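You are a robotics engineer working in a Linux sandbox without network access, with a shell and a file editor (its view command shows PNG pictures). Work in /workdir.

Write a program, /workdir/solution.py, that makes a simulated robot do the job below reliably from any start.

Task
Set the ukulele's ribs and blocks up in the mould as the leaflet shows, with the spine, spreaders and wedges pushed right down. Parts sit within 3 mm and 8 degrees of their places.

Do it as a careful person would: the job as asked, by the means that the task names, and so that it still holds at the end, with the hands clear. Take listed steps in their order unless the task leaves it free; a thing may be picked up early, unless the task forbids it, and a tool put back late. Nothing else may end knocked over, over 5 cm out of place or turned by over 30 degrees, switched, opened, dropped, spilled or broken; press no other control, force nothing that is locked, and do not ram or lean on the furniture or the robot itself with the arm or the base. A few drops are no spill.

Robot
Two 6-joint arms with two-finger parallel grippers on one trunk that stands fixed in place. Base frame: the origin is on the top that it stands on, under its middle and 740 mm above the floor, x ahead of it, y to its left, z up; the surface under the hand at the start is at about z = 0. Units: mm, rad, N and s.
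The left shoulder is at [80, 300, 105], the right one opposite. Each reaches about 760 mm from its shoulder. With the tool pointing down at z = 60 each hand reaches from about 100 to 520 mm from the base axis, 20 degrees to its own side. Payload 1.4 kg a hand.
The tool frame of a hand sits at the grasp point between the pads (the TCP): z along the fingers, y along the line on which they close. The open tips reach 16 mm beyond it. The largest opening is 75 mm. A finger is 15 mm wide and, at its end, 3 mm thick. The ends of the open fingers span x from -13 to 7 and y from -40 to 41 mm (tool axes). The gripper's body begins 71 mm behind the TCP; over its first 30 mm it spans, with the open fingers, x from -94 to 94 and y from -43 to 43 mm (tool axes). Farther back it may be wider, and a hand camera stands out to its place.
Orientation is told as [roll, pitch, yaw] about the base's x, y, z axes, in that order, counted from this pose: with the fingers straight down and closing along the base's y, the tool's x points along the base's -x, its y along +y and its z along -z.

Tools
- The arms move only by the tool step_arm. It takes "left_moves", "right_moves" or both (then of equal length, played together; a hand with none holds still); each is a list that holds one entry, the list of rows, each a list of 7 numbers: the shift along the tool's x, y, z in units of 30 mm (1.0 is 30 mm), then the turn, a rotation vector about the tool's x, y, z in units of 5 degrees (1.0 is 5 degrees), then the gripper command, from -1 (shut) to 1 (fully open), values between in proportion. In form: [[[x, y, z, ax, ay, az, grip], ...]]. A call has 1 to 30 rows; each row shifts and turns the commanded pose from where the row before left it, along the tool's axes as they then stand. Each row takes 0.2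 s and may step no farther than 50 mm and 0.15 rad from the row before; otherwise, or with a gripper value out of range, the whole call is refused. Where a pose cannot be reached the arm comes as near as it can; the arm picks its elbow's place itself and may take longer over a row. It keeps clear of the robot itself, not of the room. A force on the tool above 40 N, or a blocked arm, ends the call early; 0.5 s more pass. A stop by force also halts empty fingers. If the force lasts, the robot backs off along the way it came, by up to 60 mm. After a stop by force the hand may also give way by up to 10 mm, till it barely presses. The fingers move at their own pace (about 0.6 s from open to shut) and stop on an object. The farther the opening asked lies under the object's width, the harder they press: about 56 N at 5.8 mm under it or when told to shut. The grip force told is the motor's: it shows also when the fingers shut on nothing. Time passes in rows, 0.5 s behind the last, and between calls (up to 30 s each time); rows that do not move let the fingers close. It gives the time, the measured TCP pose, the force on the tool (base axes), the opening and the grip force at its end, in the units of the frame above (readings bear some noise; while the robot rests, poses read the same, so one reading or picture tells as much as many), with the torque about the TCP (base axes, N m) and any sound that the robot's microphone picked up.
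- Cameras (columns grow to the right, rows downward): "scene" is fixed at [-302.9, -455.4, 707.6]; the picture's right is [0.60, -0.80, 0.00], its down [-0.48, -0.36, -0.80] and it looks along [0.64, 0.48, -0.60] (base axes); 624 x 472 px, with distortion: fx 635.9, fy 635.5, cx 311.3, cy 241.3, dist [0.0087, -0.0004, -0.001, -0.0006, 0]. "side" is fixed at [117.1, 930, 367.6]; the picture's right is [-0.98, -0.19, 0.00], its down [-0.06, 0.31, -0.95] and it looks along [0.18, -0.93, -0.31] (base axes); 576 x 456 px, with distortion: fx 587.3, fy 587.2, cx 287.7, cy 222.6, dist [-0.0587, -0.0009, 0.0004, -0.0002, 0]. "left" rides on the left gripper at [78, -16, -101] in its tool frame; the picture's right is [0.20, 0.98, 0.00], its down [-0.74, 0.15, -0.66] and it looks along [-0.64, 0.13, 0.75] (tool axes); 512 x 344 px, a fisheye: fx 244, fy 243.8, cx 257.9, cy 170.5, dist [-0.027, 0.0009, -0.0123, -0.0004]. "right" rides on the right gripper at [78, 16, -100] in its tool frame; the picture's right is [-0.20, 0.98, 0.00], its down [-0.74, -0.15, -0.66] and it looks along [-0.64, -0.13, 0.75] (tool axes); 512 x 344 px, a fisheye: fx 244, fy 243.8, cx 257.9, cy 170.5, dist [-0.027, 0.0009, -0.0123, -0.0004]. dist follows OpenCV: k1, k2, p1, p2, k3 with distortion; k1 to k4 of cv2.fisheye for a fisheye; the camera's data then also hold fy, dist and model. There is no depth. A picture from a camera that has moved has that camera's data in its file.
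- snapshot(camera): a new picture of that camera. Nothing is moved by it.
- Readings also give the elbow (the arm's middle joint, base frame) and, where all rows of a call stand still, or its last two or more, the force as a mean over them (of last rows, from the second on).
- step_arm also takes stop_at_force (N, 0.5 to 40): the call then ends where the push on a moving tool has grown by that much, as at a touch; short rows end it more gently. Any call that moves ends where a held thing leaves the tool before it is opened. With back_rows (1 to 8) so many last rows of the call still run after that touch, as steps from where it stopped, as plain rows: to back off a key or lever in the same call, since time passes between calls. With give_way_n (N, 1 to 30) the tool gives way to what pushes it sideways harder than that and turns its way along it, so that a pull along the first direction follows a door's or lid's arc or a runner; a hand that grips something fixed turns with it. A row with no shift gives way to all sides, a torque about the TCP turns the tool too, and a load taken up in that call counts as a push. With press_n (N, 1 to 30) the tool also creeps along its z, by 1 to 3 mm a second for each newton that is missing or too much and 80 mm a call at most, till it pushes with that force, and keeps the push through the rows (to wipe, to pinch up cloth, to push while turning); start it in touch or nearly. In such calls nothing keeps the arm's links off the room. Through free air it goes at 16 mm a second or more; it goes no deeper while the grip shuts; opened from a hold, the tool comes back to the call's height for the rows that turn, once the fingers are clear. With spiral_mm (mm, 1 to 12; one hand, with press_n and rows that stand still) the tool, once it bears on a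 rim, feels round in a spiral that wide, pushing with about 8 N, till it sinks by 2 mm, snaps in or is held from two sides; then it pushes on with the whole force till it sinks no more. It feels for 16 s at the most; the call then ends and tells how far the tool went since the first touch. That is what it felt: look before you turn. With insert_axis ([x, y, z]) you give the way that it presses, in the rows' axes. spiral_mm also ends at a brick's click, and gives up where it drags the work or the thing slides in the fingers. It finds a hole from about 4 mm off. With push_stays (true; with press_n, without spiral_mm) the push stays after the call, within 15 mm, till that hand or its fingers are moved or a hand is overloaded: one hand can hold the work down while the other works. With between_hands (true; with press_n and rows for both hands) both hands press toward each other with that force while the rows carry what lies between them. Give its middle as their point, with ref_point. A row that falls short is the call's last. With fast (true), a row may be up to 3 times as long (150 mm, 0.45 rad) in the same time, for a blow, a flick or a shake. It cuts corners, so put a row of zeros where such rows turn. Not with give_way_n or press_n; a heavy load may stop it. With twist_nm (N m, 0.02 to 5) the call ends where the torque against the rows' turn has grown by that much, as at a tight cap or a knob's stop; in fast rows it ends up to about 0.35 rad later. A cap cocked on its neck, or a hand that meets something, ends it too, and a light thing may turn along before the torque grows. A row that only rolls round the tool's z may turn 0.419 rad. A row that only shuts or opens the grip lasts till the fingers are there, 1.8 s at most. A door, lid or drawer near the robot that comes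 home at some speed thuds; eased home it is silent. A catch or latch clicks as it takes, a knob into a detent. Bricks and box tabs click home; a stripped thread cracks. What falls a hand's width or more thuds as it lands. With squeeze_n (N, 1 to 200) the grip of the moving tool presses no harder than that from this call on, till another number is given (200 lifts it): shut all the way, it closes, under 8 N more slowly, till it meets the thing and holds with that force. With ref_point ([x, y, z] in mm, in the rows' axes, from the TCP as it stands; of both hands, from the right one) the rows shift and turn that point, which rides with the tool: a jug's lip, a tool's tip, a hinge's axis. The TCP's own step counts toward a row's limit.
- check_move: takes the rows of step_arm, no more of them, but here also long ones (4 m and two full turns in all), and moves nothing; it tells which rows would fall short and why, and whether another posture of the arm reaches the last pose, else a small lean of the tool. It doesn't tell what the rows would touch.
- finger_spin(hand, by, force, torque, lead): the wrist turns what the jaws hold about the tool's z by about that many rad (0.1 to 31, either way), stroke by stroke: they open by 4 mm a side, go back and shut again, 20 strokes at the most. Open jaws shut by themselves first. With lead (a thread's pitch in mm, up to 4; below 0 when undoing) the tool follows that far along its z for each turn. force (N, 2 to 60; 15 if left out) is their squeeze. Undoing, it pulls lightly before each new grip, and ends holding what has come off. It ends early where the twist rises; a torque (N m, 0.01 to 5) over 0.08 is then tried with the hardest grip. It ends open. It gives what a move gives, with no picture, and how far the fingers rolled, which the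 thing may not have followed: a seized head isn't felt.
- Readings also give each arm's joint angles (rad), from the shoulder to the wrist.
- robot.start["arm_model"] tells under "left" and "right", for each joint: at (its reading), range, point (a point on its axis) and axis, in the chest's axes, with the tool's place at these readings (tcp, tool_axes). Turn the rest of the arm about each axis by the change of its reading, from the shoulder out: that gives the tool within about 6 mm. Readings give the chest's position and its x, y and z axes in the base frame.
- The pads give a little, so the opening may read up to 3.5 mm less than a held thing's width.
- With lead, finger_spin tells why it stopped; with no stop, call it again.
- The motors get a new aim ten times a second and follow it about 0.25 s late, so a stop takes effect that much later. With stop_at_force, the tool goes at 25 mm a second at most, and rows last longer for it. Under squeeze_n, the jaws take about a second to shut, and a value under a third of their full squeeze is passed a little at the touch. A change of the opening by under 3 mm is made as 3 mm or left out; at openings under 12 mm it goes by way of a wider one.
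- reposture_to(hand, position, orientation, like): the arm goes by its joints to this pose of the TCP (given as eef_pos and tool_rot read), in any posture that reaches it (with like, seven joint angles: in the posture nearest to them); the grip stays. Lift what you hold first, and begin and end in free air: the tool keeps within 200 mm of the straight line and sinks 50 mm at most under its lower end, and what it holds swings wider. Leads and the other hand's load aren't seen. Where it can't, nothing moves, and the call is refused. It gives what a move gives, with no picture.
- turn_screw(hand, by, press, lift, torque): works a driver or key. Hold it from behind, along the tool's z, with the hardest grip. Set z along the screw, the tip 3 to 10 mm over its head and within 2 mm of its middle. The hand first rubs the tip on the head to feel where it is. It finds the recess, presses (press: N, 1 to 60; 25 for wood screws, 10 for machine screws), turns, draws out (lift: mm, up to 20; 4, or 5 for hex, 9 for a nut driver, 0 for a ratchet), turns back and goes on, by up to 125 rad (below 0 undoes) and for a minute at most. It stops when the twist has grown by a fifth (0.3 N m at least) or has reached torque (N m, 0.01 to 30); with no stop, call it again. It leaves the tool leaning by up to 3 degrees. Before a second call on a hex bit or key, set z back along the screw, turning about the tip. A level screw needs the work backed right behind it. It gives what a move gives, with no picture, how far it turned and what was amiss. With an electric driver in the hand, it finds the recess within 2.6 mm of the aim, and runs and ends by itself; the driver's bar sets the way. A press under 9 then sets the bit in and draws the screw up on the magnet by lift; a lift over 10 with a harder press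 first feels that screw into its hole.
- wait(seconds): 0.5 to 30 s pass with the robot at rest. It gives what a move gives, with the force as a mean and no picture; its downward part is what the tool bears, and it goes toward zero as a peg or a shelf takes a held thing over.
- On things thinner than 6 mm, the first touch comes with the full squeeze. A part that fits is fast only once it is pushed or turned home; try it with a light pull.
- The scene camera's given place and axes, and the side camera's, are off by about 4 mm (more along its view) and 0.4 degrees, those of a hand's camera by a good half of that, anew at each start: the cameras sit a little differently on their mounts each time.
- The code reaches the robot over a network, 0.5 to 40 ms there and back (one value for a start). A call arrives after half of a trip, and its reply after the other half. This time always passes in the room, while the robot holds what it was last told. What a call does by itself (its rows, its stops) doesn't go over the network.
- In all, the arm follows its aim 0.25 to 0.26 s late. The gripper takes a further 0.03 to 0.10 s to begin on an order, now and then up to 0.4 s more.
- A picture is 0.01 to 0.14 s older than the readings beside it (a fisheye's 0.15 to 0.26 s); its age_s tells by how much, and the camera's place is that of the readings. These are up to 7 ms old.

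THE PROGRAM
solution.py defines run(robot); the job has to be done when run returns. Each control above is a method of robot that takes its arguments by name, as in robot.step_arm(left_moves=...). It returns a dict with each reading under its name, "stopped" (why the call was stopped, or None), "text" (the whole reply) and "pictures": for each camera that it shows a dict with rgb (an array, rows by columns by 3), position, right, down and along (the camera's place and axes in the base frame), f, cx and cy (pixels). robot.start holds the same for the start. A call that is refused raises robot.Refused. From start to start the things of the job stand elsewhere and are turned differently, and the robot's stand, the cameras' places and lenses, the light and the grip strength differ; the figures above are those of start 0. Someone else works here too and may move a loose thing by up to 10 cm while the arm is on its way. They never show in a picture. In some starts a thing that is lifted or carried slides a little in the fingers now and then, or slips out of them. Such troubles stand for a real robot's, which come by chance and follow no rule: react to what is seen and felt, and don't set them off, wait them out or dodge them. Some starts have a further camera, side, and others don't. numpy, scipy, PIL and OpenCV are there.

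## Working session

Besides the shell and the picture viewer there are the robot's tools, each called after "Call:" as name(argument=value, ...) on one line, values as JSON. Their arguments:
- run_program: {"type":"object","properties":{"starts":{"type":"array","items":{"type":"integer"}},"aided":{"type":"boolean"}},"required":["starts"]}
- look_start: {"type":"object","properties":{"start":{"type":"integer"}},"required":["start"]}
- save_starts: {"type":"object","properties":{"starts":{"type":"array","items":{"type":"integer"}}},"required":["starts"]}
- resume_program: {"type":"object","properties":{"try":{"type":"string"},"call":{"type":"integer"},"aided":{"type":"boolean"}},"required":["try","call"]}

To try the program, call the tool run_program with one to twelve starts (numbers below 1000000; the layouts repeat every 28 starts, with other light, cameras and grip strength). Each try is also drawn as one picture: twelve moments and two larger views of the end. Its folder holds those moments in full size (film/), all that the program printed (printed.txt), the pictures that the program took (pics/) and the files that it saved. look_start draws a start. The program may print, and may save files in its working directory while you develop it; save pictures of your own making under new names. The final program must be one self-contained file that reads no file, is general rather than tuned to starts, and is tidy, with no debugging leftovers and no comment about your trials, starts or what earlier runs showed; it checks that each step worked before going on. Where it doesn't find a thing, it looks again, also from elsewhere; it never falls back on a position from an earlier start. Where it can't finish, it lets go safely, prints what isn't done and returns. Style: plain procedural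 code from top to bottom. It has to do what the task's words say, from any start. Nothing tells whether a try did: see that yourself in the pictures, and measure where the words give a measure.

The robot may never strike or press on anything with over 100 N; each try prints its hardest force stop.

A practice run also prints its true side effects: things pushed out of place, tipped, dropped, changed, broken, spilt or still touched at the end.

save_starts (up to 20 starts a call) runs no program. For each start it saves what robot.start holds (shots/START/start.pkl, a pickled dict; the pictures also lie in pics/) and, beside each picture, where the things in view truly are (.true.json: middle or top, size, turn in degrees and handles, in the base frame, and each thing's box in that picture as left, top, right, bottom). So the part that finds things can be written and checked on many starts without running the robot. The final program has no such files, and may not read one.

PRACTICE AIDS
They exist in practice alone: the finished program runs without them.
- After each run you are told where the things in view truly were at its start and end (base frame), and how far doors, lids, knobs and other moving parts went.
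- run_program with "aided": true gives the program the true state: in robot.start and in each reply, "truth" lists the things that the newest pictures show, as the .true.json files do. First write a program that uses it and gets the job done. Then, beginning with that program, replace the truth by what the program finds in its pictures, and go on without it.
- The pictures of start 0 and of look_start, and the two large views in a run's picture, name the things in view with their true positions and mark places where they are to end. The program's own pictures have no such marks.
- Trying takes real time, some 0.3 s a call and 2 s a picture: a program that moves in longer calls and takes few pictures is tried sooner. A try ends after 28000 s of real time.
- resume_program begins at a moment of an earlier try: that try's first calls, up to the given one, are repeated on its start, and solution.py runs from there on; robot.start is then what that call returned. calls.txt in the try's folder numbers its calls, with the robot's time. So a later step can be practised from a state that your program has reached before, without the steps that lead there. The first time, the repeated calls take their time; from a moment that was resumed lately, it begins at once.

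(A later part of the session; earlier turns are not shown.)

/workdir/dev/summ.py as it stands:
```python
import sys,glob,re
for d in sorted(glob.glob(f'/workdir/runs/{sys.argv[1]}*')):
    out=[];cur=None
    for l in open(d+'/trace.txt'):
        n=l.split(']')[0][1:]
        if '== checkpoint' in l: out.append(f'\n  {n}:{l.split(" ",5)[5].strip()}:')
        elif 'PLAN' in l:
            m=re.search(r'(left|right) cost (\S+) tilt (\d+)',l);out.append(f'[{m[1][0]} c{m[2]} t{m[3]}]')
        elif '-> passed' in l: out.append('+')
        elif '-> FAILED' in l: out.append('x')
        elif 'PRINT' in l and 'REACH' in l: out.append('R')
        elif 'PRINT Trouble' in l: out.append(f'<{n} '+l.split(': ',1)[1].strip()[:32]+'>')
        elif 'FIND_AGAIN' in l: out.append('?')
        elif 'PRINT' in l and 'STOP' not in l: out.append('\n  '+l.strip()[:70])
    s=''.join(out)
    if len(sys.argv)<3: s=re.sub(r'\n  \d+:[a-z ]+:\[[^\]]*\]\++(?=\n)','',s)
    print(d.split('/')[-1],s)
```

Call:
run_program(starts=[95,96,97,98,99,100,101,103,104,105,106,107])

```text
start 95: the program ran to its end; ended at 747 s after 476 calls; force stops 0; side effects: none; picture: runs/036_start95/film.png
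truly, at the start (base frame, mm): bent mahogany rib middle [360.0, -60.0, 28.0], turned -90.0 degrees; bent mahogany rib middle [360.0, 300.0, 28.0], turned 90.0 degrees; wide neck block middle [233.0, -54.0, 36.0], turned -86.0 degrees; narrow tail block middle [160.0, 191.0, 36.0], turned -110.0 degrees; notched spine middle [398.0, -212.0, 20.0], turned -123.0 degrees; long spreader middle [459.0, 416.0, 24.0], turned 20.0 degrees; short spreader middle [213.0, -204.0, 24.0], turned 173.0 degrees; medium spreader middle [294.0, 395.0, 24.0], turned -22.0 degrees; walnut wedge middle [425.0, -32.0, 48.0], turned 0.0 degrees; walnut wedge middle [425.0, 272.0, 48.0], turned 0.0 degrees; black jack socket middle [328.0, -435.0, 11.0], turned -90.0 degrees; brass saddle middle [328.0, 456.0, 7.0], turned -90.0 degrees; blue tone potentiometer middle [259.0, -435.0, 18.0], turned -90.0 degrees; brass thumb nut middle [278.0, 458.0, 5.0], turned -90.0 degrees; brass saddle middle [328.0, 504.0, 7.0], turned -90.0 degrees; brass thumb nut middle [278.0, 507.0, 5.0], turned -90.0 degrees
truly, at the end (base frame, mm): bent mahogany rib middle [359.0, 80.0, 43.0], turned -90.0 degrees; bent mahogany rib middle [359.0, 161.0, 43.0], turned 90.0 degrees; wide neck block middle [466.0, 120.0, 46.0], turned -90.0 degrees; narrow tail block middle [252.0, 120.0, 46.0], turned -90.0 degrees; notched spine middle [359.0, 120.0, 30.0], turned 0.0 degrees; long spreader middle [300.0, 120.0, 39.0], turned -90.0 degrees; short spreader middle [382.0, 120.0, 39.0], turned -90.0 degrees; medium spreader middle [428.0, 121.0, 39.0], turned -91.0 degrees; walnut wedge middle [451.0, 121.0, 54.0], turned 0.0 degrees; walnut wedge middle [267.0, 120.0, 54.0], turned 0.0 degrees; large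 volume potentiometer middle [119.0, -435.0, 18.0], turned -90.0 degrees; large volume potentiometer middle [189.0, -435.0, 18.0], turned -90.0 degrees; tapered control panel middle [120.0, -600.0, 11.0], turned -90.0 degrees; brass thumb nut middle [278.0, 458.0, 5.0], turned -90.0 degrees; white spacer collar middle [227.0, 548.0, 4.0], turned -90.0 degrees; blue tone potentiometer middle [259.0, -435.0, 18.0], turned -90.0 degrees
[476] All parts are in their places.
calls 476 cpu 98 t 747.3

start 96: the program ran to its end; ended at 785 s after 541 calls; force stops 0; side effects: none; picture: runs/036_start96/film.png
truly, at the start (base frame, mm): bent mahogany rib middle [360.0, -110.0, 28.0], turned -90.0 degrees; bent mahogany rib middle [357.0, 264.0, 28.0], turned 85.0 degrees; wide neck block middle [266.0, -86.0, 36.0], turned -93.0 degrees; narrow tail block middle [79.0, 135.0, 36.0], turned 99.0 degrees; notched spine middle [440.0, -242.0, 20.0], turned 146.0 degrees; long spreader middle [435.0, 354.0, 24.0], turned 5.0 degrees; short spreader middle [166.0, -178.0, 24.0], turned -119.0 degrees; medium spreader middle [191.0, 410.0, 24.0], turned 69.0 degrees; walnut wedge middle [425.0, -82.0, 48.0], turned 0.0 degrees; walnut wedge middle [425.0, 222.0, 48.0], turned 0.0 degrees; brass saddle middle [328.0, 406.0, 7.0], turned -90.0 degrees; brass thumb nut middle [278.0, 408.0, 5.0], turned -90.0 degrees; brass saddle middle [328.0, 454.0, 7.0], turned -90.0 degrees; black tailpiece middle [380.0, 490.0, 6.0], turned 0.0 degrees; silver bridge bar middle [437.0, 490.0, 6.0], turned 0.0 degrees; brass thumb nut middle [278.0, 457.0, 5.0], turned -90.0 degrees
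truly, at the end (base frame, mm): bent mahogany rib middle [360.0, 30.0, 43.0], turned -90.0 degrees; bent mahogany rib middle [360.0, 111.0, 43.0], turned 90.0 degrees; wide neck block middle [467.0, 70.0, 46.0], turned -90.0 degrees; narrow tail block middle [253.0, 70.0, 46.0], turned 91.0 degrees; notched spine middle [360.0, 70.0, 30.0], turned 0.0 degrees; long spreader middle [300.0, 71.0, 39.0], turned -89.0 degrees; short spreader middle [382.0, 71.0, 39.0], turned -90.0 degrees; medium spreader middle [428.0, 71.0, 39.0], turned -90.0 degrees; walnut wedge middle [267.0, 69.0, 54.0], turned 0.0 degrees; walnut wedge middle [451.0, 71.0, 54.0], turned 0.0 degrees; large volume potentiometer middle [119.0, -485.0, 18.0], turned -90.0 degrees; large volume potentiometer middle [189.0, -485.0, 18.0], turned -90.0 degrees; white spacer collar middle [227.0, 498.0, 4.0], turned -90.0 degrees; blue tone potentiometer middle [259.0, -485.0, 18.0], turned -90.0 degrees; white spacer collar middle [227.0, 550.0, 4.0], turned -90.0 degrees; brass thumb nut middle [278.0, 457.0, 5.0], turned -90.0 degrees
[541] All parts are in their places.
calls 541 cpu 101 t 785.4

start 97: the program ran to its end; ended at 766 s after 508 calls; force stops 0; side effects: none; picture: runs/036_start97/film.png
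truly, at the start (base frame, mm): bent mahogany rib middle [349.0, -63.0, 28.0], turned -89.0 degrees; bent mahogany rib middle [360.0, 300.0, 28.0], turned 90.0 degrees; wide neck block middle [343.0, -34.0, 36.0], turned -79.0 degrees; narrow tail block middle [161.0, 228.0, 36.0], turned -127.0 degrees; notched spine middle [502.0, -151.0, 20.0], turned -1.0 degrees; long spreader middle [444.0, 401.0, 24.0], turned 20.0 degrees; short spreader middle [160.0, -149.0, 24.0], turned -104.0 degrees; medium spreader middle [154.0, 409.0, 24.0], turned 36.0 degrees; walnut wedge middle [425.0, -32.0, 48.0], turned 0.0 degrees; walnut wedge middle [425.0, 272.0, 48.0], turned 0.0 degrees; black jack socket middle [328.0, -435.0, 11.0], turned -90.0 degrees; brass saddle middle [328.0, 456.0, 7.0], turned -90.0 degrees; blue tone potentiometer middle [259.0, -435.0, 18.0], turned -90.0 degrees; brass thumb nut middle [278.0, 458.0, 5.0], turned -90.0 degrees; brass saddle middle [328.0, 504.0, 7.0], turned -90.0 degrees; leaflet middle [632.0, 166.0, 133.0], turned -90.0 degrees
truly, at the end (base frame, mm): bent mahogany rib middle [359.0, 80.0, 43.0], turned -90.0 degrees; bent mahogany rib middle [360.0, 160.0, 43.0], turned 90.0 degrees; wide neck block middle [466.0, 119.0, 46.0], turned -90.0 degrees; narrow tail block middle [253.0, 120.0, 46.0], turned 90.0 degrees; notched spine middle [360.0, 121.0, 30.0], turned 0.0 degrees; long spreader middle [300.0, 120.0, 39.0], turned -90.0 degrees; short spreader middle [382.0, 120.0, 39.0], turned -90.0 degrees; medium spreader middle [428.0, 120.0, 39.0], turned 90.0 degrees; walnut wedge middle [268.0, 120.0, 54.0], turned -1.0 degrees; walnut wedge middle [451.0, 121.0, 54.0], turned 0.0 degrees; large volume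 potentiometer middle [119.0, -435.0, 18.0], turned -90.0 degrees; large volume potentiometer middle [189.0, -435.0, 18.0], turned -90.0 degrees; blue tone potentiometer middle [259.0, -435.0, 18.0], turned -90.0 degrees; white spacer collar middle [227.0, 548.0, 4.0], turned -90.0 degrees; tapered control panel middle [120.0, -600.0, 11.0], turned -90.0 degrees; brass thumb nut middle [278.0, 458.0, 5.0], turned -90.0 degrees
[508] All parts are in their places.
calls 508 cpu 107 t 766.1

start 98: the program ran to its end; ended at 760 s after 488 calls; force stops 0; side effects: none; picture: runs/036_start98/film.png
truly, at the start (base frame, mm): bent mahogany rib middle [318.0, -90.0, 28.0], turned -88.0 degrees; bent mahogany rib middle [310.0, 300.0, 28.0], turned 90.0 degrees; wide neck block middle [329.0, -26.0, 36.0], turned -88.0 degrees; narrow tail block middle [125.0, 167.0, 36.0], turned -85.0 degrees; notched spine middle [502.0, -217.0, 20.0], turned -91.0 degrees; long spreader middle [375.0, 413.0, 24.0], turned -19.0 degrees; short spreader middle [189.0, -212.0, 24.0], turned -39.0 degrees; medium spreader middle [188.0, 388.0, 24.0], turned -11.0 degrees; walnut wedge middle [375.0, -32.0, 48.0], turned 0.0 degrees; walnut wedge middle [375.0, 272.0, 48.0], turned 0.0 degrees; black jack socket middle [278.0, -435.0, 11.0], turned -90.0 degrees; brass saddle middle [278.0, 456.0, 7.0], turned -90.0 degrees; leaflet middle [575.0, 134.0, 133.0], turned -90.0 degrees; blue tone potentiometer middle [209.0, -435.0, 18.0], turned -90.0 degrees; brass thumb nut middle [228.0, 458.0, 5.0], turned -90.0 degrees; brass saddle middle [278.0, 504.0, 7.0], turned -90.0 degrees
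truly, at the end (base frame, mm): bent mahogany rib middle [310.0, 80.0, 43.0], turned -90.0 degrees; bent mahogany rib middle [310.0, 160.0, 43.0], turned 90.0 degrees; wide neck block middle [417.0, 120.0, 46.0], turned -90.0 degrees; narrow tail block middle [203.0, 120.0, 46.0], turned -89.0 degrees; notched spine middle [310.0, 121.0, 30.0], turned 0.0 degrees; long spreader middle [250.0, 120.0, 39.0], turned -90.0 degrees; short spreader middle [332.0, 120.0, 39.0], turned 90.0 degrees; medium spreader middle [378.0, 121.0, 39.0], turned -91.0 degrees; walnut wedge middle [218.0, 120.0, 54.0], turned 2.0 degrees; walnut wedge middle [401.0, 119.0, 54.0], turned 0.0 degrees; large volume potentiometer middle [139.0, -435.0, 18.0], turned -90.0 degrees; large volume potentiometer middle [69.0, -435.0, 18.0], turned -90.0 degrees; blue tone potentiometer middle [209.0, -435.0, 18.0], turned -90.0 degrees; brass thumb nut middle [228.0, 458.0, 5.0], turned -90.0 degrees; brass thumb nut middle [228.0, 507.0, 5.0], turned -90.0 degrees; white spacer collar middle [177.0, 548.0, 4.0], turned -90.0 degrees
[488] All parts are in their places.
calls 488 cpu 103 t 759.8

start 99: the program ran to its end; ended at 901 s after 547 calls; force stops 0; side effects: none; picture: runs/036_start99/film.png
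truly, at the start (base frame, mm): bent mahogany rib middle [260.0, -139.0, 28.0], turned -100.0 degrees; bent mahogany rib middle [260.0, 250.0, 28.0], turned 90.0 degrees; wide neck block middle [239.0, -81.0, 36.0], turned -59.0 degrees; narrow tail block middle [247.0, 211.0, 36.0], turned -89.0 degrees; notched spine middle [292.0, -263.0, 20.0], turned 24.0 degrees; long spreader middle [276.0, 327.0, 24.0], turned -173.0 degrees; short spreader middle [14.0, -96.0, 24.0], turned 39.0 degrees; medium spreader middle [-61.0, 213.0, 24.0], turned 69.0 degrees; walnut wedge middle [325.0, -82.0, 48.0], turned 0.0 degrees; walnut wedge middle [325.0, 222.0, 48.0], turned 0.0 degrees; brass saddle middle [228.0, 406.0, 7.0], turned -90.0 degrees; silver bridge bar middle [337.0, 490.0, 6.0], turned 0.0 degrees; black tailpiece middle [280.0, 490.0, 6.0], turned 0.0 degrees; leaflet middle [534.0, 70.0, 133.0], turned -90.0 degrees; brass saddle middle [228.0, 454.0, 7.0], turned -90.0 degrees; brass thumb nut middle [178.0, 408.0, 5.0], turned -90.0 degrees
truly, at the end (base frame, mm): bent mahogany rib middle [259.0, 30.0, 43.0], turned -90.0 degrees; bent mahogany rib middle [259.0, 110.0, 43.0], turned 90.0 degrees; wide neck block middle [366.0, 70.0, 46.0], turned -90.0 degrees; narrow tail block middle [152.0, 70.0, 46.0], turned -90.0 degrees; notched spine middle [259.0, 70.0, 30.0], turned 0.0 degrees; long spreader middle [200.0, 70.0, 39.0], turned 91.0 degrees; short spreader middle [282.0, 70.0, 39.0], turned -90.0 degrees; medium spreader middle [328.0, 70.0, 39.0], turned 90.0 degrees; walnut wedge middle [351.0, 71.0, 54.0], turned 1.0 degrees; walnut wedge middle [167.0, 71.0, 54.0], turned 0.0 degrees; blue tone potentiometer middle [159.0, -485.0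, 18.0], turned -90.0 degrees; large volume potentiometer middle [89.0, -485.0, 18.0], turned -90.0 degrees; brass thumb nut middle [178.0, 457.0, 5.0], turned -90.0 degrees; brass thumb nut middle [178.0, 408.0, 5.0], turned -90.0 degrees; white spacer collar middle [127.0, 498.0, 4.0], turned -90.0 degrees; brass thumb nut middle [178.0, 506.0, 5.0], turned -90.0 degrees
[297] Trouble with the short spreader: the medium spreader was not where it had been.
[408]    [408] REACH ["left hand out of reach, approached as far as the arm can: row 8 (row 8: the arm can't take that pose from this posture; short by 8.0 mm and 0.052 rad)"]
[408] Trouble with the medium spreader: the hand fell short of a pose.
[547] All parts are in their places.
calls 547 cpu 172 t 901.2

start 100: the program ran to its end; ended at 922 s after 685 calls; force stops 0; side effects: none; picture: runs/036_start100/film.png
truly, at the start (base frame, mm): bent mahogany rib middle [361.0, -94.0, 28.0], turned -97.0 degrees; bent mahogany rib middle [360.0, 300.0, 28.0], turned 90.0 degrees; wide neck block middle [387.0, -37.0, 36.0], turned -79.0 degrees; narrow tail block middle [139.0, 179.0, 36.0], turned 7.0 degrees; notched spine middle [429.0, -207.0, 20.0], turned 0.0 degrees; long spreader middle [440.0, 394.0, 24.0], turned 0.0 degrees; short spreader middle [133.0, -171.0, 24.0], turned 165.0 degrees; medium spreader middle [248.0, 394.0, 24.0], turned -1.0 degrees; walnut wedge middle [425.0, -32.0, 48.0], turned 0.0 degrees; walnut wedge middle [425.0, 272.0, 48.0], turned 0.0 degrees; black jack socket middle [328.0, -435.0, 11.0], turned -90.0 degrees; brass saddle middle [328.0, 456.0, 7.0], turned -90.0 degrees; blue tone potentiometer middle [259.0, -435.0, 18.0], turned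 -90.0 degrees; brass thumb nut middle [278.0, 458.0, 5.0], turned -90.0 degrees; brass saddle middle [328.0, 504.0, 7.0], turned -90.0 degrees; brass thumb nut middle [278.0, 507.0, 5.0], turned -90.0 degrees
truly, at the end (base frame, mm): bent mahogany rib middle [359.0, 80.0, 43.0], turned -90.0 degrees; bent mahogany rib middle [359.0, 160.0, 43.0], turned 90.0 degrees; wide neck block middle [466.0, 120.0, 46.0], turned -90.0 degrees; narrow tail block middle [253.0, 120.0, 46.0], turned 89.0 degrees; notched spine middle [360.0, 120.0, 30.0], turned 0.0 degrees; long spreader middle [300.0, 120.0, 39.0], turned -89.0 degrees; short spreader middle [382.0, 120.0, 39.0], turned 90.0 degrees; medium spreader middle [428.0, 121.0, 39.0], turned 90.0 degrees; walnut wedge middle [451.0, 120.0, 54.0], turned 1.0 degrees; walnut wedge middle [268.0, 121.0, 54.0], turned 0.0 degrees; large volume potentiometer middle [119.0, -435.0, 18.0], turned -90.0 degrees; large volume potentiometer middle [189.0, -435.0, 18.0], turned -90.0 degrees; blue tone potentiometer middle [259.0, -435.0, 18.0], turned -90.0 degrees; white spacer collar middle [227.0, 548.0, 4.0], turned -90.0 degrees; brass thumb nut middle [278.0, 458.0, 5.0], turned -90.0 degrees; brass thumb nut middle [278.0, 507.0, 5.0], turned -90.0 degrees
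[178] Trouble with the tail block: a pose is out of reach.
[180] Trouble with the tail block: a pose is out of reach.
[440] Trouble with the medium spreader: it does not go into its place.
[613] Trouble with the tail wedge: it does not go into its place.
[685] All parts are in their places.
calls 685 cpu 145 t 922.1

start 101: the program ran to its end; ended at 751 s after 499 calls; force stops 0; side effects: none; picture: runs/036_start101/film.png
truly, at the start (base frame, mm): bent mahogany rib middle [360.0, -60.0, 28.0], turned -90.0 degrees; bent mahogany rib middle [360.0, 300.0, 28.0], turned 90.0 degrees; wide neck block middle [372.0, -96.0, 36.0], turned -109.0 degrees; narrow tail block middle [313.0, 399.0, 36.0], turned -1.0 degrees; notched spine middle [439.0, -179.0, 20.0], turned -5.0 degrees; long spreader middle [489.0, 396.0, 24.0], turned -3.0 degrees; short spreader middle [103.0, -63.0, 24.0], turned 152.0 degrees; medium spreader middle [209.0, 388.0, 24.0], turned -16.0 degrees; walnut wedge middle [425.0, -32.0, 48.0], turned 0.0 degrees; walnut wedge middle [425.0, 272.0, 48.0], turned 0.0 degrees; brass thumb nut middle [278.0, 458.0, 5.0], turned -90.0 degrees; brass saddle middle [328.0, 456.0, 7.0], turned -90.0 degrees; brass thumb nut middle [278.0, 507.0, 5.0], turned -90.0 degrees; brass saddle middle [328.0, 504.0, 7.0], turned -90.0 degrees; brass thumb nut middle [278.0, 556.0, 5.0], turned -90.0 degrees; brass saddle middle [328.0, 552.0, 7.0], turned -90.0 degrees
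truly, at the end (base frame, mm): bent mahogany rib middle [174.0, -116.0, 28.0], turned -80.0 degrees; bent mahogany rib middle [361.0, 149.0, 43.0], turned 88.0 degrees; wide neck block middle [372.0, -97.0, 36.0], turned -111.0 degrees; narrow tail block middle [313.0, 399.0, 36.0], turned -1.0 degrees; notched spine middle [439.0, -179.0, 20.0], turned -5.0 degrees; long spreader middle [489.0, 396.0, 24.0], turned -3.0 degrees; short spreader middle [103.0, -63.0, 24.0], turned 152.0 degrees; medium spreader middle [209.0, 388.0, 24.0], turned -16.0 degrees; walnut wedge middle [425.0, -32.0, 48.0], turned 0.0 degrees; walnut wedge middle [425.0, 272.0, 48.0], turned 0.0 degrees; large volume potentiometer middle [119.0, -435.0, 18.0], turned -90.0 degrees; large volume potentiometer middle [189.0, -435.0, 18.0], turned -90.0 degrees; tapered control panel middle [120.0, -600.0, 11.0], turned -90.0 degrees; brass thumb nut middle [278.0, 458.0, 5.0], turned -90.0 degrees; white spacer collar middle [227.0, 548.0, 4.0], turned -90.0 degrees; blue tone potentiometer middle [259.0, -435.0, 18.0], turned -90.0 degrees
[125] Trouble with the right rib: it does not go right down.
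[197] Trouble with the right rib: it does not go right down.
[260] Trouble with the right rib: it does not go right down.
[351] Trouble with the right rib: it does not go right down.
[413] Trouble with the right rib: it does not go right down.
[434] Trouble with the right rib: the fingers did not get round it.
[487] Trouble with the right rib: it does not go right down.
[488] Stopping: the right rib could not be set in its place.
[499] Not done: right rib, neck block, tail block, spine, long spreader, short spreader, medium spreader, neck wedge, tail wedge
calls 499 cpu 111 t 750.7

start 103: the program ran to its end; ended at 835 s after 563 calls; force stops 0; side effects: none; picture: runs/036_start103/film.png
truly, at the start (base frame, mm): bent mahogany rib middle [360.0, -210.0, 28.0], turned -90.0 degrees; bent mahogany rib middle [360.0, 150.0, 28.0], turned 90.0 degrees; wide neck block middle [300.0, -178.0, 36.0], turned -103.0 degrees; narrow tail block middle [145.0, -6.0, 36.0], turned -126.0 degrees; notched spine middle [465.0, -326.0, 20.0], turned -142.0 degrees; long spreader middle [431.0, 257.0, 24.0], turned -144.0 degrees; short spreader middle [188.0, -358.0, 24.0], turned -33.0 degrees; medium spreader middle [56.0, 133.0, 24.0], turned -152.0 degrees; walnut wedge middle [425.0, -182.0, 48.0], turned 0.0 degrees; walnut wedge middle [425.0, 122.0, 48.0], turned 0.0 degrees; brass saddle middle [328.0, 306.0, 7.0], turned -90.0 degrees; brass saddle middle [328.0, 354.0, 7.0], turned -90.0 degrees; black tailpiece middle [380.0, 390.0, 6.0], turned 0.0 degrees; silver bridge bar middle [437.0, 390.0, 6.0], turned 0.0 degrees; brass thumb nut middle [278.0, 308.0, 5.0], turned -90.0 degrees; brass saddle middle [328.0, 402.0, 7.0],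 turned -90.0 degrees
truly, at the end (base frame, mm): bent mahogany rib middle [359.0, -70.0, 43.0], turned -90.0 degrees; bent mahogany rib middle [359.0, 11.0, 43.0], turned 90.0 degrees; wide neck block middle [466.0, -30.0, 46.0], turned -90.0 degrees; narrow tail block middle [252.0, -30.0, 46.0], turned -90.0 degrees; notched spine middle [358.0, -30.0, 30.0], turned 0.0 degrees; long spreader middle [300.0, -29.0, 39.0], turned 90.0 degrees; short spreader middle [382.0, -30.0, 39.0], turned -90.0 degrees; medium spreader middle [427.0, -29.0, 39.0], turned -90.0 degrees; walnut wedge middle [450.0, -31.0, 54.0], turned 0.0 degrees; walnut wedge middle [267.0, -29.0, 54.0], turned 0.0 degrees; white spacer collar middle [227.0, 450.0, 4.0], turned -90.0 degrees; white spacer collar middle [227.0, 398.0, 4.0], turned -90.0 degrees; large volume potentiometer middle [119.0, -585.0, 18.0], turned -90.0 degrees; large volume potentiometer middle [189.0, -585.0, 18.0], turned -90.0 degrees; brass thumb nut middle [278.0, 455.0, 5.0], turned -90.0 degrees; brass thumb nut middle [278.0, 406.0, 5.0], turned -90.0 degrees
[563] All parts are in their places.
calls 563 cpu 138 t 834.5

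start 104: the program ran to its end; ended at 775 s after 498 calls; force stops 0; side effects: none; picture: runs/036_start104/film.png
truly, at the start (base frame, mm): bent mahogany rib middle [360.0, -110.0, 28.0], turned -90.0 degrees; bent mahogany rib middle [365.0, 263.0, 28.0], turned 91.0 degrees; wide neck block middle [352.0, -85.0, 36.0], turned -106.0 degrees; narrow tail block middle [147.0, 155.0, 36.0], turned -96.0 degrees; notched spine middle [512.0, -209.0, 20.0], turned 170.0 degrees; long spreader middle [473.0, 353.0, 24.0], turned -12.0 degrees; short spreader middle [158.0, -218.0, 24.0], turned -74.0 degrees; medium spreader middle [233.0, 332.0, 24.0], turned 1.0 degrees; walnut wedge middle [425.0, -82.0, 48.0], turned 0.0 degrees; walnut wedge middle [425.0, 222.0, 48.0], turned 0.0 degrees; brass saddle middle [328.0, 406.0, 7.0], turned -90.0 degrees; brass thumb nut middle [278.0, 408.0, 5.0], turned -90.0 degrees; brass saddle middle [328.0, 454.0, 7.0], turned -90.0 degrees; black tailpiece middle [380.0, 490.0, 6.0], turned 0.0 degrees; silver bridge bar middle [437.0, 490.0, 6.0], turned 0.0 degrees; brass thumb nut middle [278.0, 457.0, 5.0], turned -90.0 degrees
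truly, at the end (base frame, mm): bent mahogany rib middle [359.0, 30.0, 43.0], turned -90.0 degrees; bent mahogany rib middle [360.0, 111.0, 43.0], turned 90.0 degrees; wide neck block middle [467.0, 70.0, 46.0], turned -90.0 degrees; narrow tail block middle [252.0, 71.0, 46.0], turned -91.0 degrees; notched spine middle [359.0, 70.0, 30.0], turned 0.0 degrees; long spreader middle [300.0, 71.0, 39.0], turned -90.0 degrees; short spreader middle [381.0, 70.0, 39.0], turned -90.0 degrees; medium spreader middle [427.0, 69.0, 39.0], turned 90.0 degrees; walnut wedge middle [452.0, 70.0, 54.0], turned 0.0 degrees; walnut wedge middle [267.0, 71.0, 54.0], turned -1.0 degrees; large volume potentiometer middle [119.0, -485.0, 18.0], turned -90.0 degrees; large volume potentiometer middle [189.0, -485.0, 18.0], turned -90.0 degrees; white spacer collar middle [227.0, 498.0, 4.0], turned -90.0 degrees; blue tone potentiometer middle [259.0, -485.0, 18.0], turned -90.0 degrees; white spacer collar middle [227.0, 550.0, 4.0], turned -90.0 degrees; brass thumb nut middle [278.0, 457.0, 5.0], turned -90.0 degrees
[498] All parts are in their places.
calls 498 cpu 101 t 774.7

start 105: the program ran to its end; ended at 827 s after 583 calls; force stops 0; side effects: none; picture: runs/036_start105/film.png
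truly, at the start (base frame, mm): bent mahogany rib middle [360.0, -110.0, 28.0], turned -90.0 degrees; bent mahogany rib middle [341.0, 262.0, 28.0], turned 89.0 degrees; wide neck block middle [181.0, -87.0, 36.0], turned 179.0 degrees; narrow tail block middle [339.0, 228.0, 36.0], turned -89.0 degrees; notched spine middle [364.0, -256.0, 20.0], turned 131.0 degrees; long spreader middle [302.0, 345.0, 24.0], turned -5.0 degrees; short spreader middle [96.0, -141.0, 24.0], turned 113.0 degrees; medium spreader middle [163.0, 215.0, 24.0], turned -79.0 degrees; walnut wedge middle [425.0, -82.0, 48.0], turned 0.0 degrees; walnut wedge middle [425.0, 222.0, 48.0], turned 0.0 degrees; brass saddle middle [328.0, 406.0, 7.0], turned -90.0 degrees; brass thumb nut middle [278.0, 408.0, 5.0], turned -90.0 degrees; brass saddle middle [328.0, 454.0, 7.0], turned -90.0 degrees; black tailpiece middle [380.0, 490.0, 6.0], turned 0.0 degrees; silver bridge bar middle [437.0, 490.0, 6.0], turned 0.0 degrees; brass thumb nut middle [278.0, 457.0, 5.0], turned -90.0 degrees
truly, at the end (base frame, mm): bent mahogany rib middle [360.0, 30.0, 43.0], turned -90.0 degrees; bent mahogany rib middle [360.0, 111.0, 43.0], turned 90.0 degrees; wide neck block middle [467.0, 70.0, 46.0], turned -90.0 degrees; narrow tail block middle [253.0, 69.0, 46.0], turned -90.0 degrees; notched spine middle [360.0, 71.0, 30.0], turned 0.0 degrees; long spreader middle [300.0, 71.0, 39.0], turned -90.0 degrees; short spreader middle [382.0, 71.0, 39.0], turned -91.0 degrees; medium spreader middle [428.0, 71.0, 39.0], turned 90.0 degrees; walnut wedge middle [268.0, 69.0, 54.0], turned 0.0 degrees; walnut wedge middle [451.0, 71.0, 54.0], turned 0.0 degrees; large volume potentiometer middle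 [119.0, -485.0, 18.0], turned -90.0 degrees; large volume potentiometer middle [189.0, -485.0, 18.0], turned -90.0 degrees; white spacer collar middle [227.0, 498.0, 4.0], turned -90.0 degrees; blue tone potentiometer middle [259.0, -485.0, 18.0], turned -90.0 degrees; brass thumb nut middle [278.0, 457.0, 5.0], turned -90.0 degrees; white spacer collar middle [227.0, 550.0, 4.0], turned -90.0 degrees
[583] All parts are in their places.
calls 583 cpu 102 t 826.7

start 106: the program ran to its end; ended at 738 s after 484 calls; force stops 0; side effects: none; picture: runs/036_start106/film.png
truly, at the start (base frame, mm): bent mahogany rib middle [360.0, -110.0, 28.0], turned -90.0 degrees; bent mahogany rib middle [345.0, 259.0, 28.0], turned 86.0 degrees; wide neck block middle [348.0, -81.0, 36.0], turned -115.0 degrees; narrow tail block middle [310.0, 218.0, 36.0], turned -58.0 degrees; notched spine middle [366.0, -299.0, 20.0], turned 59.0 degrees; long spreader middle [463.0, 381.0, 24.0], turned -165.0 degrees; short spreader middle [225.0, -218.0, 24.0], turned 67.0 degrees; medium spreader middle [177.0, 380.0, 24.0], turned 86.0 degrees; walnut wedge middle [425.0, -82.0, 48.0], turned 0.0 degrees; walnut wedge middle [425.0, 222.0, 48.0], turned 0.0 degrees; brass saddle middle [328.0, 406.0, 7.0], turned -90.0 degrees; brass thumb nut middle [278.0, 408.0, 5.0], turned -90.0 degrees; brass saddle middle [328.0, 454.0, 7.0], turned -90.0 degrees; black tailpiece middle [380.0, 490.0, 6.0], turned 0.0 degrees; silver bridge bar middle [437.0, 490.0, 6.0], turned 0.0 degrees; brass thumb nut middle [278.0, 457.0, 5.0], turned -90.0 degrees
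truly, at the end (base frame, mm): bent mahogany rib middle [360.0, 30.0, 43.0], turned -90.0 degrees; bent mahogany rib middle [360.0, 110.0, 43.0], turned 90.0 degrees; wide neck block middle [467.0, 70.0, 46.0], turned -90.0 degrees; narrow tail block middle [253.0, 71.0, 46.0], turned -90.0 degrees; notched spine middle [360.0, 70.0, 30.0], turned 0.0 degrees; long spreader middle [300.0, 70.0, 39.0], turned 90.0 degrees; short spreader middle [382.0, 70.0, 39.0], turned 90.0 degrees; medium spreader middle [428.0, 70.0, 39.0], turned -89.0 degrees; walnut wedge middle [451.0, 71.0, 54.0], turned 0.0 degrees; walnut wedge middle [267.0, 71.0, 54.0], turned 0.0 degrees; large volume potentiometer middle [119.0, -485.0, 18.0], turned -90.0 degrees; large volume potentiometer middle [189.0, -485.0, 18.0], turned -90.0 degrees; white spacer collar middle [227.0, 498.0, 4.0], turned -90.0 degrees; blue tone potentiometer middle [259.0, -485.0, 18.0], turned -90.0 degrees; white spacer collar middle [227.0, 550.0, 4.0], turned -90.0 degrees; brass thumb nut middle [278.0, 457.0, 5.0], turned -90.0 degrees
[484] All parts are in their places.
calls 484 cpu 108 t 738.1

start 107: the program ran to its end; ended at 755 s after 484 calls; force stops 0; side effects: none; picture: runs/036_start107/film.png
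truly, at the start (base frame, mm): bent mahogany rib middle [360.0, -110.0, 28.0], turned -90.0 degrees; bent mahogany rib middle [360.0, 250.0, 28.0], turned 90.0 degrees; wide neck block middle [260.0, -81.0, 36.0], turned -100.0 degrees; narrow tail block middle [285.0, 228.0, 36.0], turned -74.0 degrees; notched spine middle [433.0, -245.0, 20.0], turned 131.0 degrees; long spreader middle [546.0, 377.0, 24.0], turned 17.0 degrees; short spreader middle [179.0, -200.0, 24.0], turned 142.0 degrees; medium spreader middle [305.0, 337.0, 24.0], turned 21.0 degrees; walnut wedge middle [425.0, -82.0, 48.0], turned 0.0 degrees; walnut wedge middle [425.0, 222.0, 48.0], turned 0.0 degrees; brass saddle middle [328.0, 406.0, 7.0], turned -90.0 degrees; brass thumb nut middle [278.0, 408.0, 5.0], turned -90.0 degrees; brass saddle middle [328.0, 454.0, 7.0], turned -90.0 degrees; black tailpiece middle [380.0, 490.0, 6.0], turned 0.0 degrees; silver bridge bar middle [437.0, 490.0, 6.0], turned 0.0 degrees; brass thumb nut middle [278.0, 457.0, 5.0], turned -90.0 degrees
truly, at the end (base frame, mm): bent mahogany rib middle [360.0, 30.0, 43.0], turned -90.0 degrees; bent mahogany rib middle [360.0, 110.0, 43.0], turned 90.0 degrees; wide neck block middle [467.0, 70.0, 46.0], turned -90.0 degrees; narrow tail block middle [253.0, 70.0, 46.0], turned -90.0 degrees; notched spine middle [360.0, 71.0, 30.0], turned 0.0 degrees; long spreader middle [300.0, 70.0, 39.0], turned -90.0 degrees; short spreader middle [382.0, 70.0, 39.0], turned -90.0 degrees; medium spreader middle [428.0, 71.0, 39.0], turned -90.0 degrees; walnut wedge middle [268.0, 69.0, 54.0], turned 0.0 degrees; walnut wedge middle [452.0, 70.0, 54.0], turned 0.0 degrees; large volume potentiometer middle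 [119.0, -485.0, 18.0], turned -90.0 degrees; large volume potentiometer middle [189.0, -485.0, 18.0], turned -90.0 degrees; white spacer collar middle [227.0, 498.0, 4.0], turned -90.0 degrees; blue tone potentiometer middle [259.0, -485.0, 18.0], turned -90.0 degrees; white spacer collar middle [227.0, 550.0, 4.0], turned -90.0 degrees; brass thumb nut middle [278.0, 457.0, 5.0], turned -90.0 degrees
[484] All parts are in their places.
calls 484 cpu 95 t 754.9
```

```bash
cd /workdir; python3 dev/summ.py 036; awk '/checkpoint.*left rib/,/Trouble/' runs/036_start101/trace.txt | cut -c1-150
```

```text
036_start100 
  163:tail block:[l c3.7 t0]<178 a pose is out of reach.><180 a pose is out of reach.>[l c2.0 t0]++
  351:medium spreader:[l c2.5 t8]+xxxxxx<440 it does not go into its place.>[l c2.5 t8]+++
  545:tail wedge:[l c3.5 t16]+xxxxxx<613 it does not go into its place.>+xxxxx++
  [685] PRINT All parts are in their places.
036_start101 
  92:right rib:[l c3.3 t16]++<125 it does not go right down.>[l c2.1 t8]+xx+<197 it does not go right down.>[l c2.4 t0]+xx+<260 it does not go right down.>[l c1.8 t0]+xxxx+<351 it does not go right down.>[l c2.6 t8]+xx+<413 it does not go right down.>[l c4.3 t16]<434 the fingers did not get round it>[l c4.0 t16]+x+<487 it does not go right down.>
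  [488] PRINT Stopping: the right rib could not be set in its place.
  [499] PRINT Not done: right rib, neck block, tail block, spine, long s
036_start103 
  195:spine:[r c3.4 t8][r c1.2 t8]+
  302:short spreader:[r c5.4 t16][r c2.5 t8]+xxxx++
  [563] PRINT All parts are in their places.
036_start104 
  90:right rib:[r c2.7 t16]+x+
  179:tail block:[l c1.9 t0]+x+
  223:spine:[r c3.6 t16][l c1.2 t8]+
  326:short spreader:[l c2.9 t16]+xx++
  [498] PRINT All parts are in their places.
036_start105 
  81:right rib:[r c2.6 t16]+x+
  197:spine:[r c3.3 t0][l c1.2 t8]+
  301:short spreader:[r c4.9 t0][l c2.3 t8]+++
  412:medium spreader:[l c3.2 t0]+xx++
  484:neck wedge:[l c3.0 t24]+x+x+
  [583] PRINT All parts are in their places.
036_start106 
  163:tail block:[l c2.0 t0]+x+
  296:short spreader:[r c3.5 t32]x+++
  [484] PRINT All parts are in their places.
036_start107 
  196:spine:[r c3.3 t0][l c1.2 t8]+
  [484] PRINT All parts are in their places.
036_start95 
  186:spine:[r c3.2 t0][l c1.1 t0]+
  [476] PRINT All parts are in their places.
036_start96 
  210:spine:[r c3.3 t0][l c1.2 t8]+
  364:medium spreader:[l c3.7 t24]+xxx++
  [541] PRINT All parts are in their places.
036_start97 
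  238:long spreader:[l c2.2 t8]x+++
  299:short spreader:[l c2.3 t8]+xx++
  408:neck wedge:[l c3.0 t24]+x++
  [508] PRINT All parts are in their places.
036_start98 
  199:spine:[r c3.3 t8][l c1.1 t0]+
  395:neck wedge:[l c2.6 t16]+x+x+
  [488] PRINT All parts are in their places.
036_start99 
  274:short spreader:[r c5.9 t16]?<297 the medium spreader was not wher>[r c6.4 t8][l c2.3 t8]+x++
  378:medium spreader:[l c4.2 t8]R<408 the hand fell short of a pose.>[l c4.2 t8]++x+
  464:neck wedge:[l c3.0 t24]+x++
  [547] PRINT All parts are in their places.
[61] == checkpoint t 142.2 left rib
[61] PLAN left rib left cost 1.8 tilt 0 tcp [-6.5 12.5 56.8] open 23 w 2.6 src [ -0. 189.  -0.] tgt [ 0. 50. 14.  0.]
[73]    watch   1.0 141.0  28.9  -0.1  -0.7  -2.5 q0.79/517 op1.5 [ 0  0 -3] ih 
[73] TAKEN left rib off plan  -1.9   0.7  -0.4   0.1   0.1  -2.6 op 1.5
[75]    watch   0.1  -1.4  45.7   0.5   0.1   0.3 q0.84/530 op1.5 [-4  2 -3] ih 
[75]   gate rise 35.6 aside [ 1.5 -3. ]
[77]    watch   0.3  -2.0  44.4   0.2  -1.5   0.0 q0.83/531 op1.5 [ 5 -2  0] ih 
[79]    watch   1.6  -2.7  42.1   0.1  -1.9   0.1 q0.83/527 op1.5 [ 5 -1  2] ih 
[81]    watch   0.2  -2.0  32.5   0.1  -2.0   0.0 q0.83/511 op1.5 [ 5 -1  1] ih 
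[85]    watch  -0.8  -0.0  24.9  -0.3   0.9  -0.2 q0.83/505 op1.5 [-5  0 -2] ih 
[85]   -> passed
[89]    watch  -0.1  -0.0   0.3  -0.3   0.2  -0.4 q0.86/447 op1.5 [-5  1 -1] ih 
[92] LETGO q0.60/83   0.4  49.9  14.4  -0.0  -0.4  -0.5
[92] SEATED left rib   0.4  -0.1   0.0   0.0   0.0  -0.5 t 210.6
[92] == checkpoint t 210.6 right rib
[92] PLAN right rib left cost 3.3 tilt 16 tcp [-30.6 -25.3  56.5] open 23 w 2.6 src [  -1. -188.    0.] tgt [  0. -50.  14.   0.]
[102]    watch  -2.4 -141.5  30.2  -1.9  -0.2   5.2 q0.72/297 op2.3 [-2  8 -3] ih 
[102] TAKEN right rib off plan  -1.2   2.6  -4.0  -0.1  -0.3   4.7 op 2.3
[104]    watch  -2.8   2.4  62.0   0.3   0.5  -0.2 q0.71/534 op2.3 [ 2 -3  0] ih 
[104]   gate rise 54.8 aside [ 1.5 -3.5]
[106]    watch  -0.5  -3.4  62.2  -0.0  -1.8   0.2 q0.73/551 op2.3 [1 0 2] ih 
[108]    watch   1.1  -2.8  60.8   0.4  -1.9   0.0 q0.72/552 op2.3 [-1  1  1] ih 
[110]    watch  -0.1  -3.5  51.5   0.4  -1.4  -0.3 q0.71/552 op2.3 [ 2 -5  1] ih 
[110]   -> passed
[110]   gate rise 35.6 aside [ 1.5 -0.3]
[112]    watch   1.1  -1.2  42.5  -0.1  -1.6  -0.1 q0.68/528 op2.3 [ 2 -4  0] ih 
[114]    watch   3.7   1.2  37.8  -0.1  -3.5   0.8 q0.70/500 op2.3 [ 3 -3  2] ih   1.5  -0.2   1.0   0.1  -1.3   0.6
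[118]    watch   1.7   1.7  28.1   0.9  -2.0  -0.1 q0.68/500 op2.3 [-2  4  1] ih   2.5  -0.1   0.0   0.5  -2.3  -0.5
[118]   -> passed
[122]    watch   7.1   4.7  22.2   4.7 -10.4  -0.6 q0.59/513 op2.3 [-4 -2 13] ih   9.8   4.2  14.0   4.9 -10.9  -0.6
[125]    watch   7.8   7.1  20.7   4.5  -9.8   0.1 q0.61/422 op1.9 [ 0 -3 15] ih   8.3   3.7   8.1   4.7  -9.9  -0.5
[125] PRINT Trouble with the right rib: it does not go right down.
```

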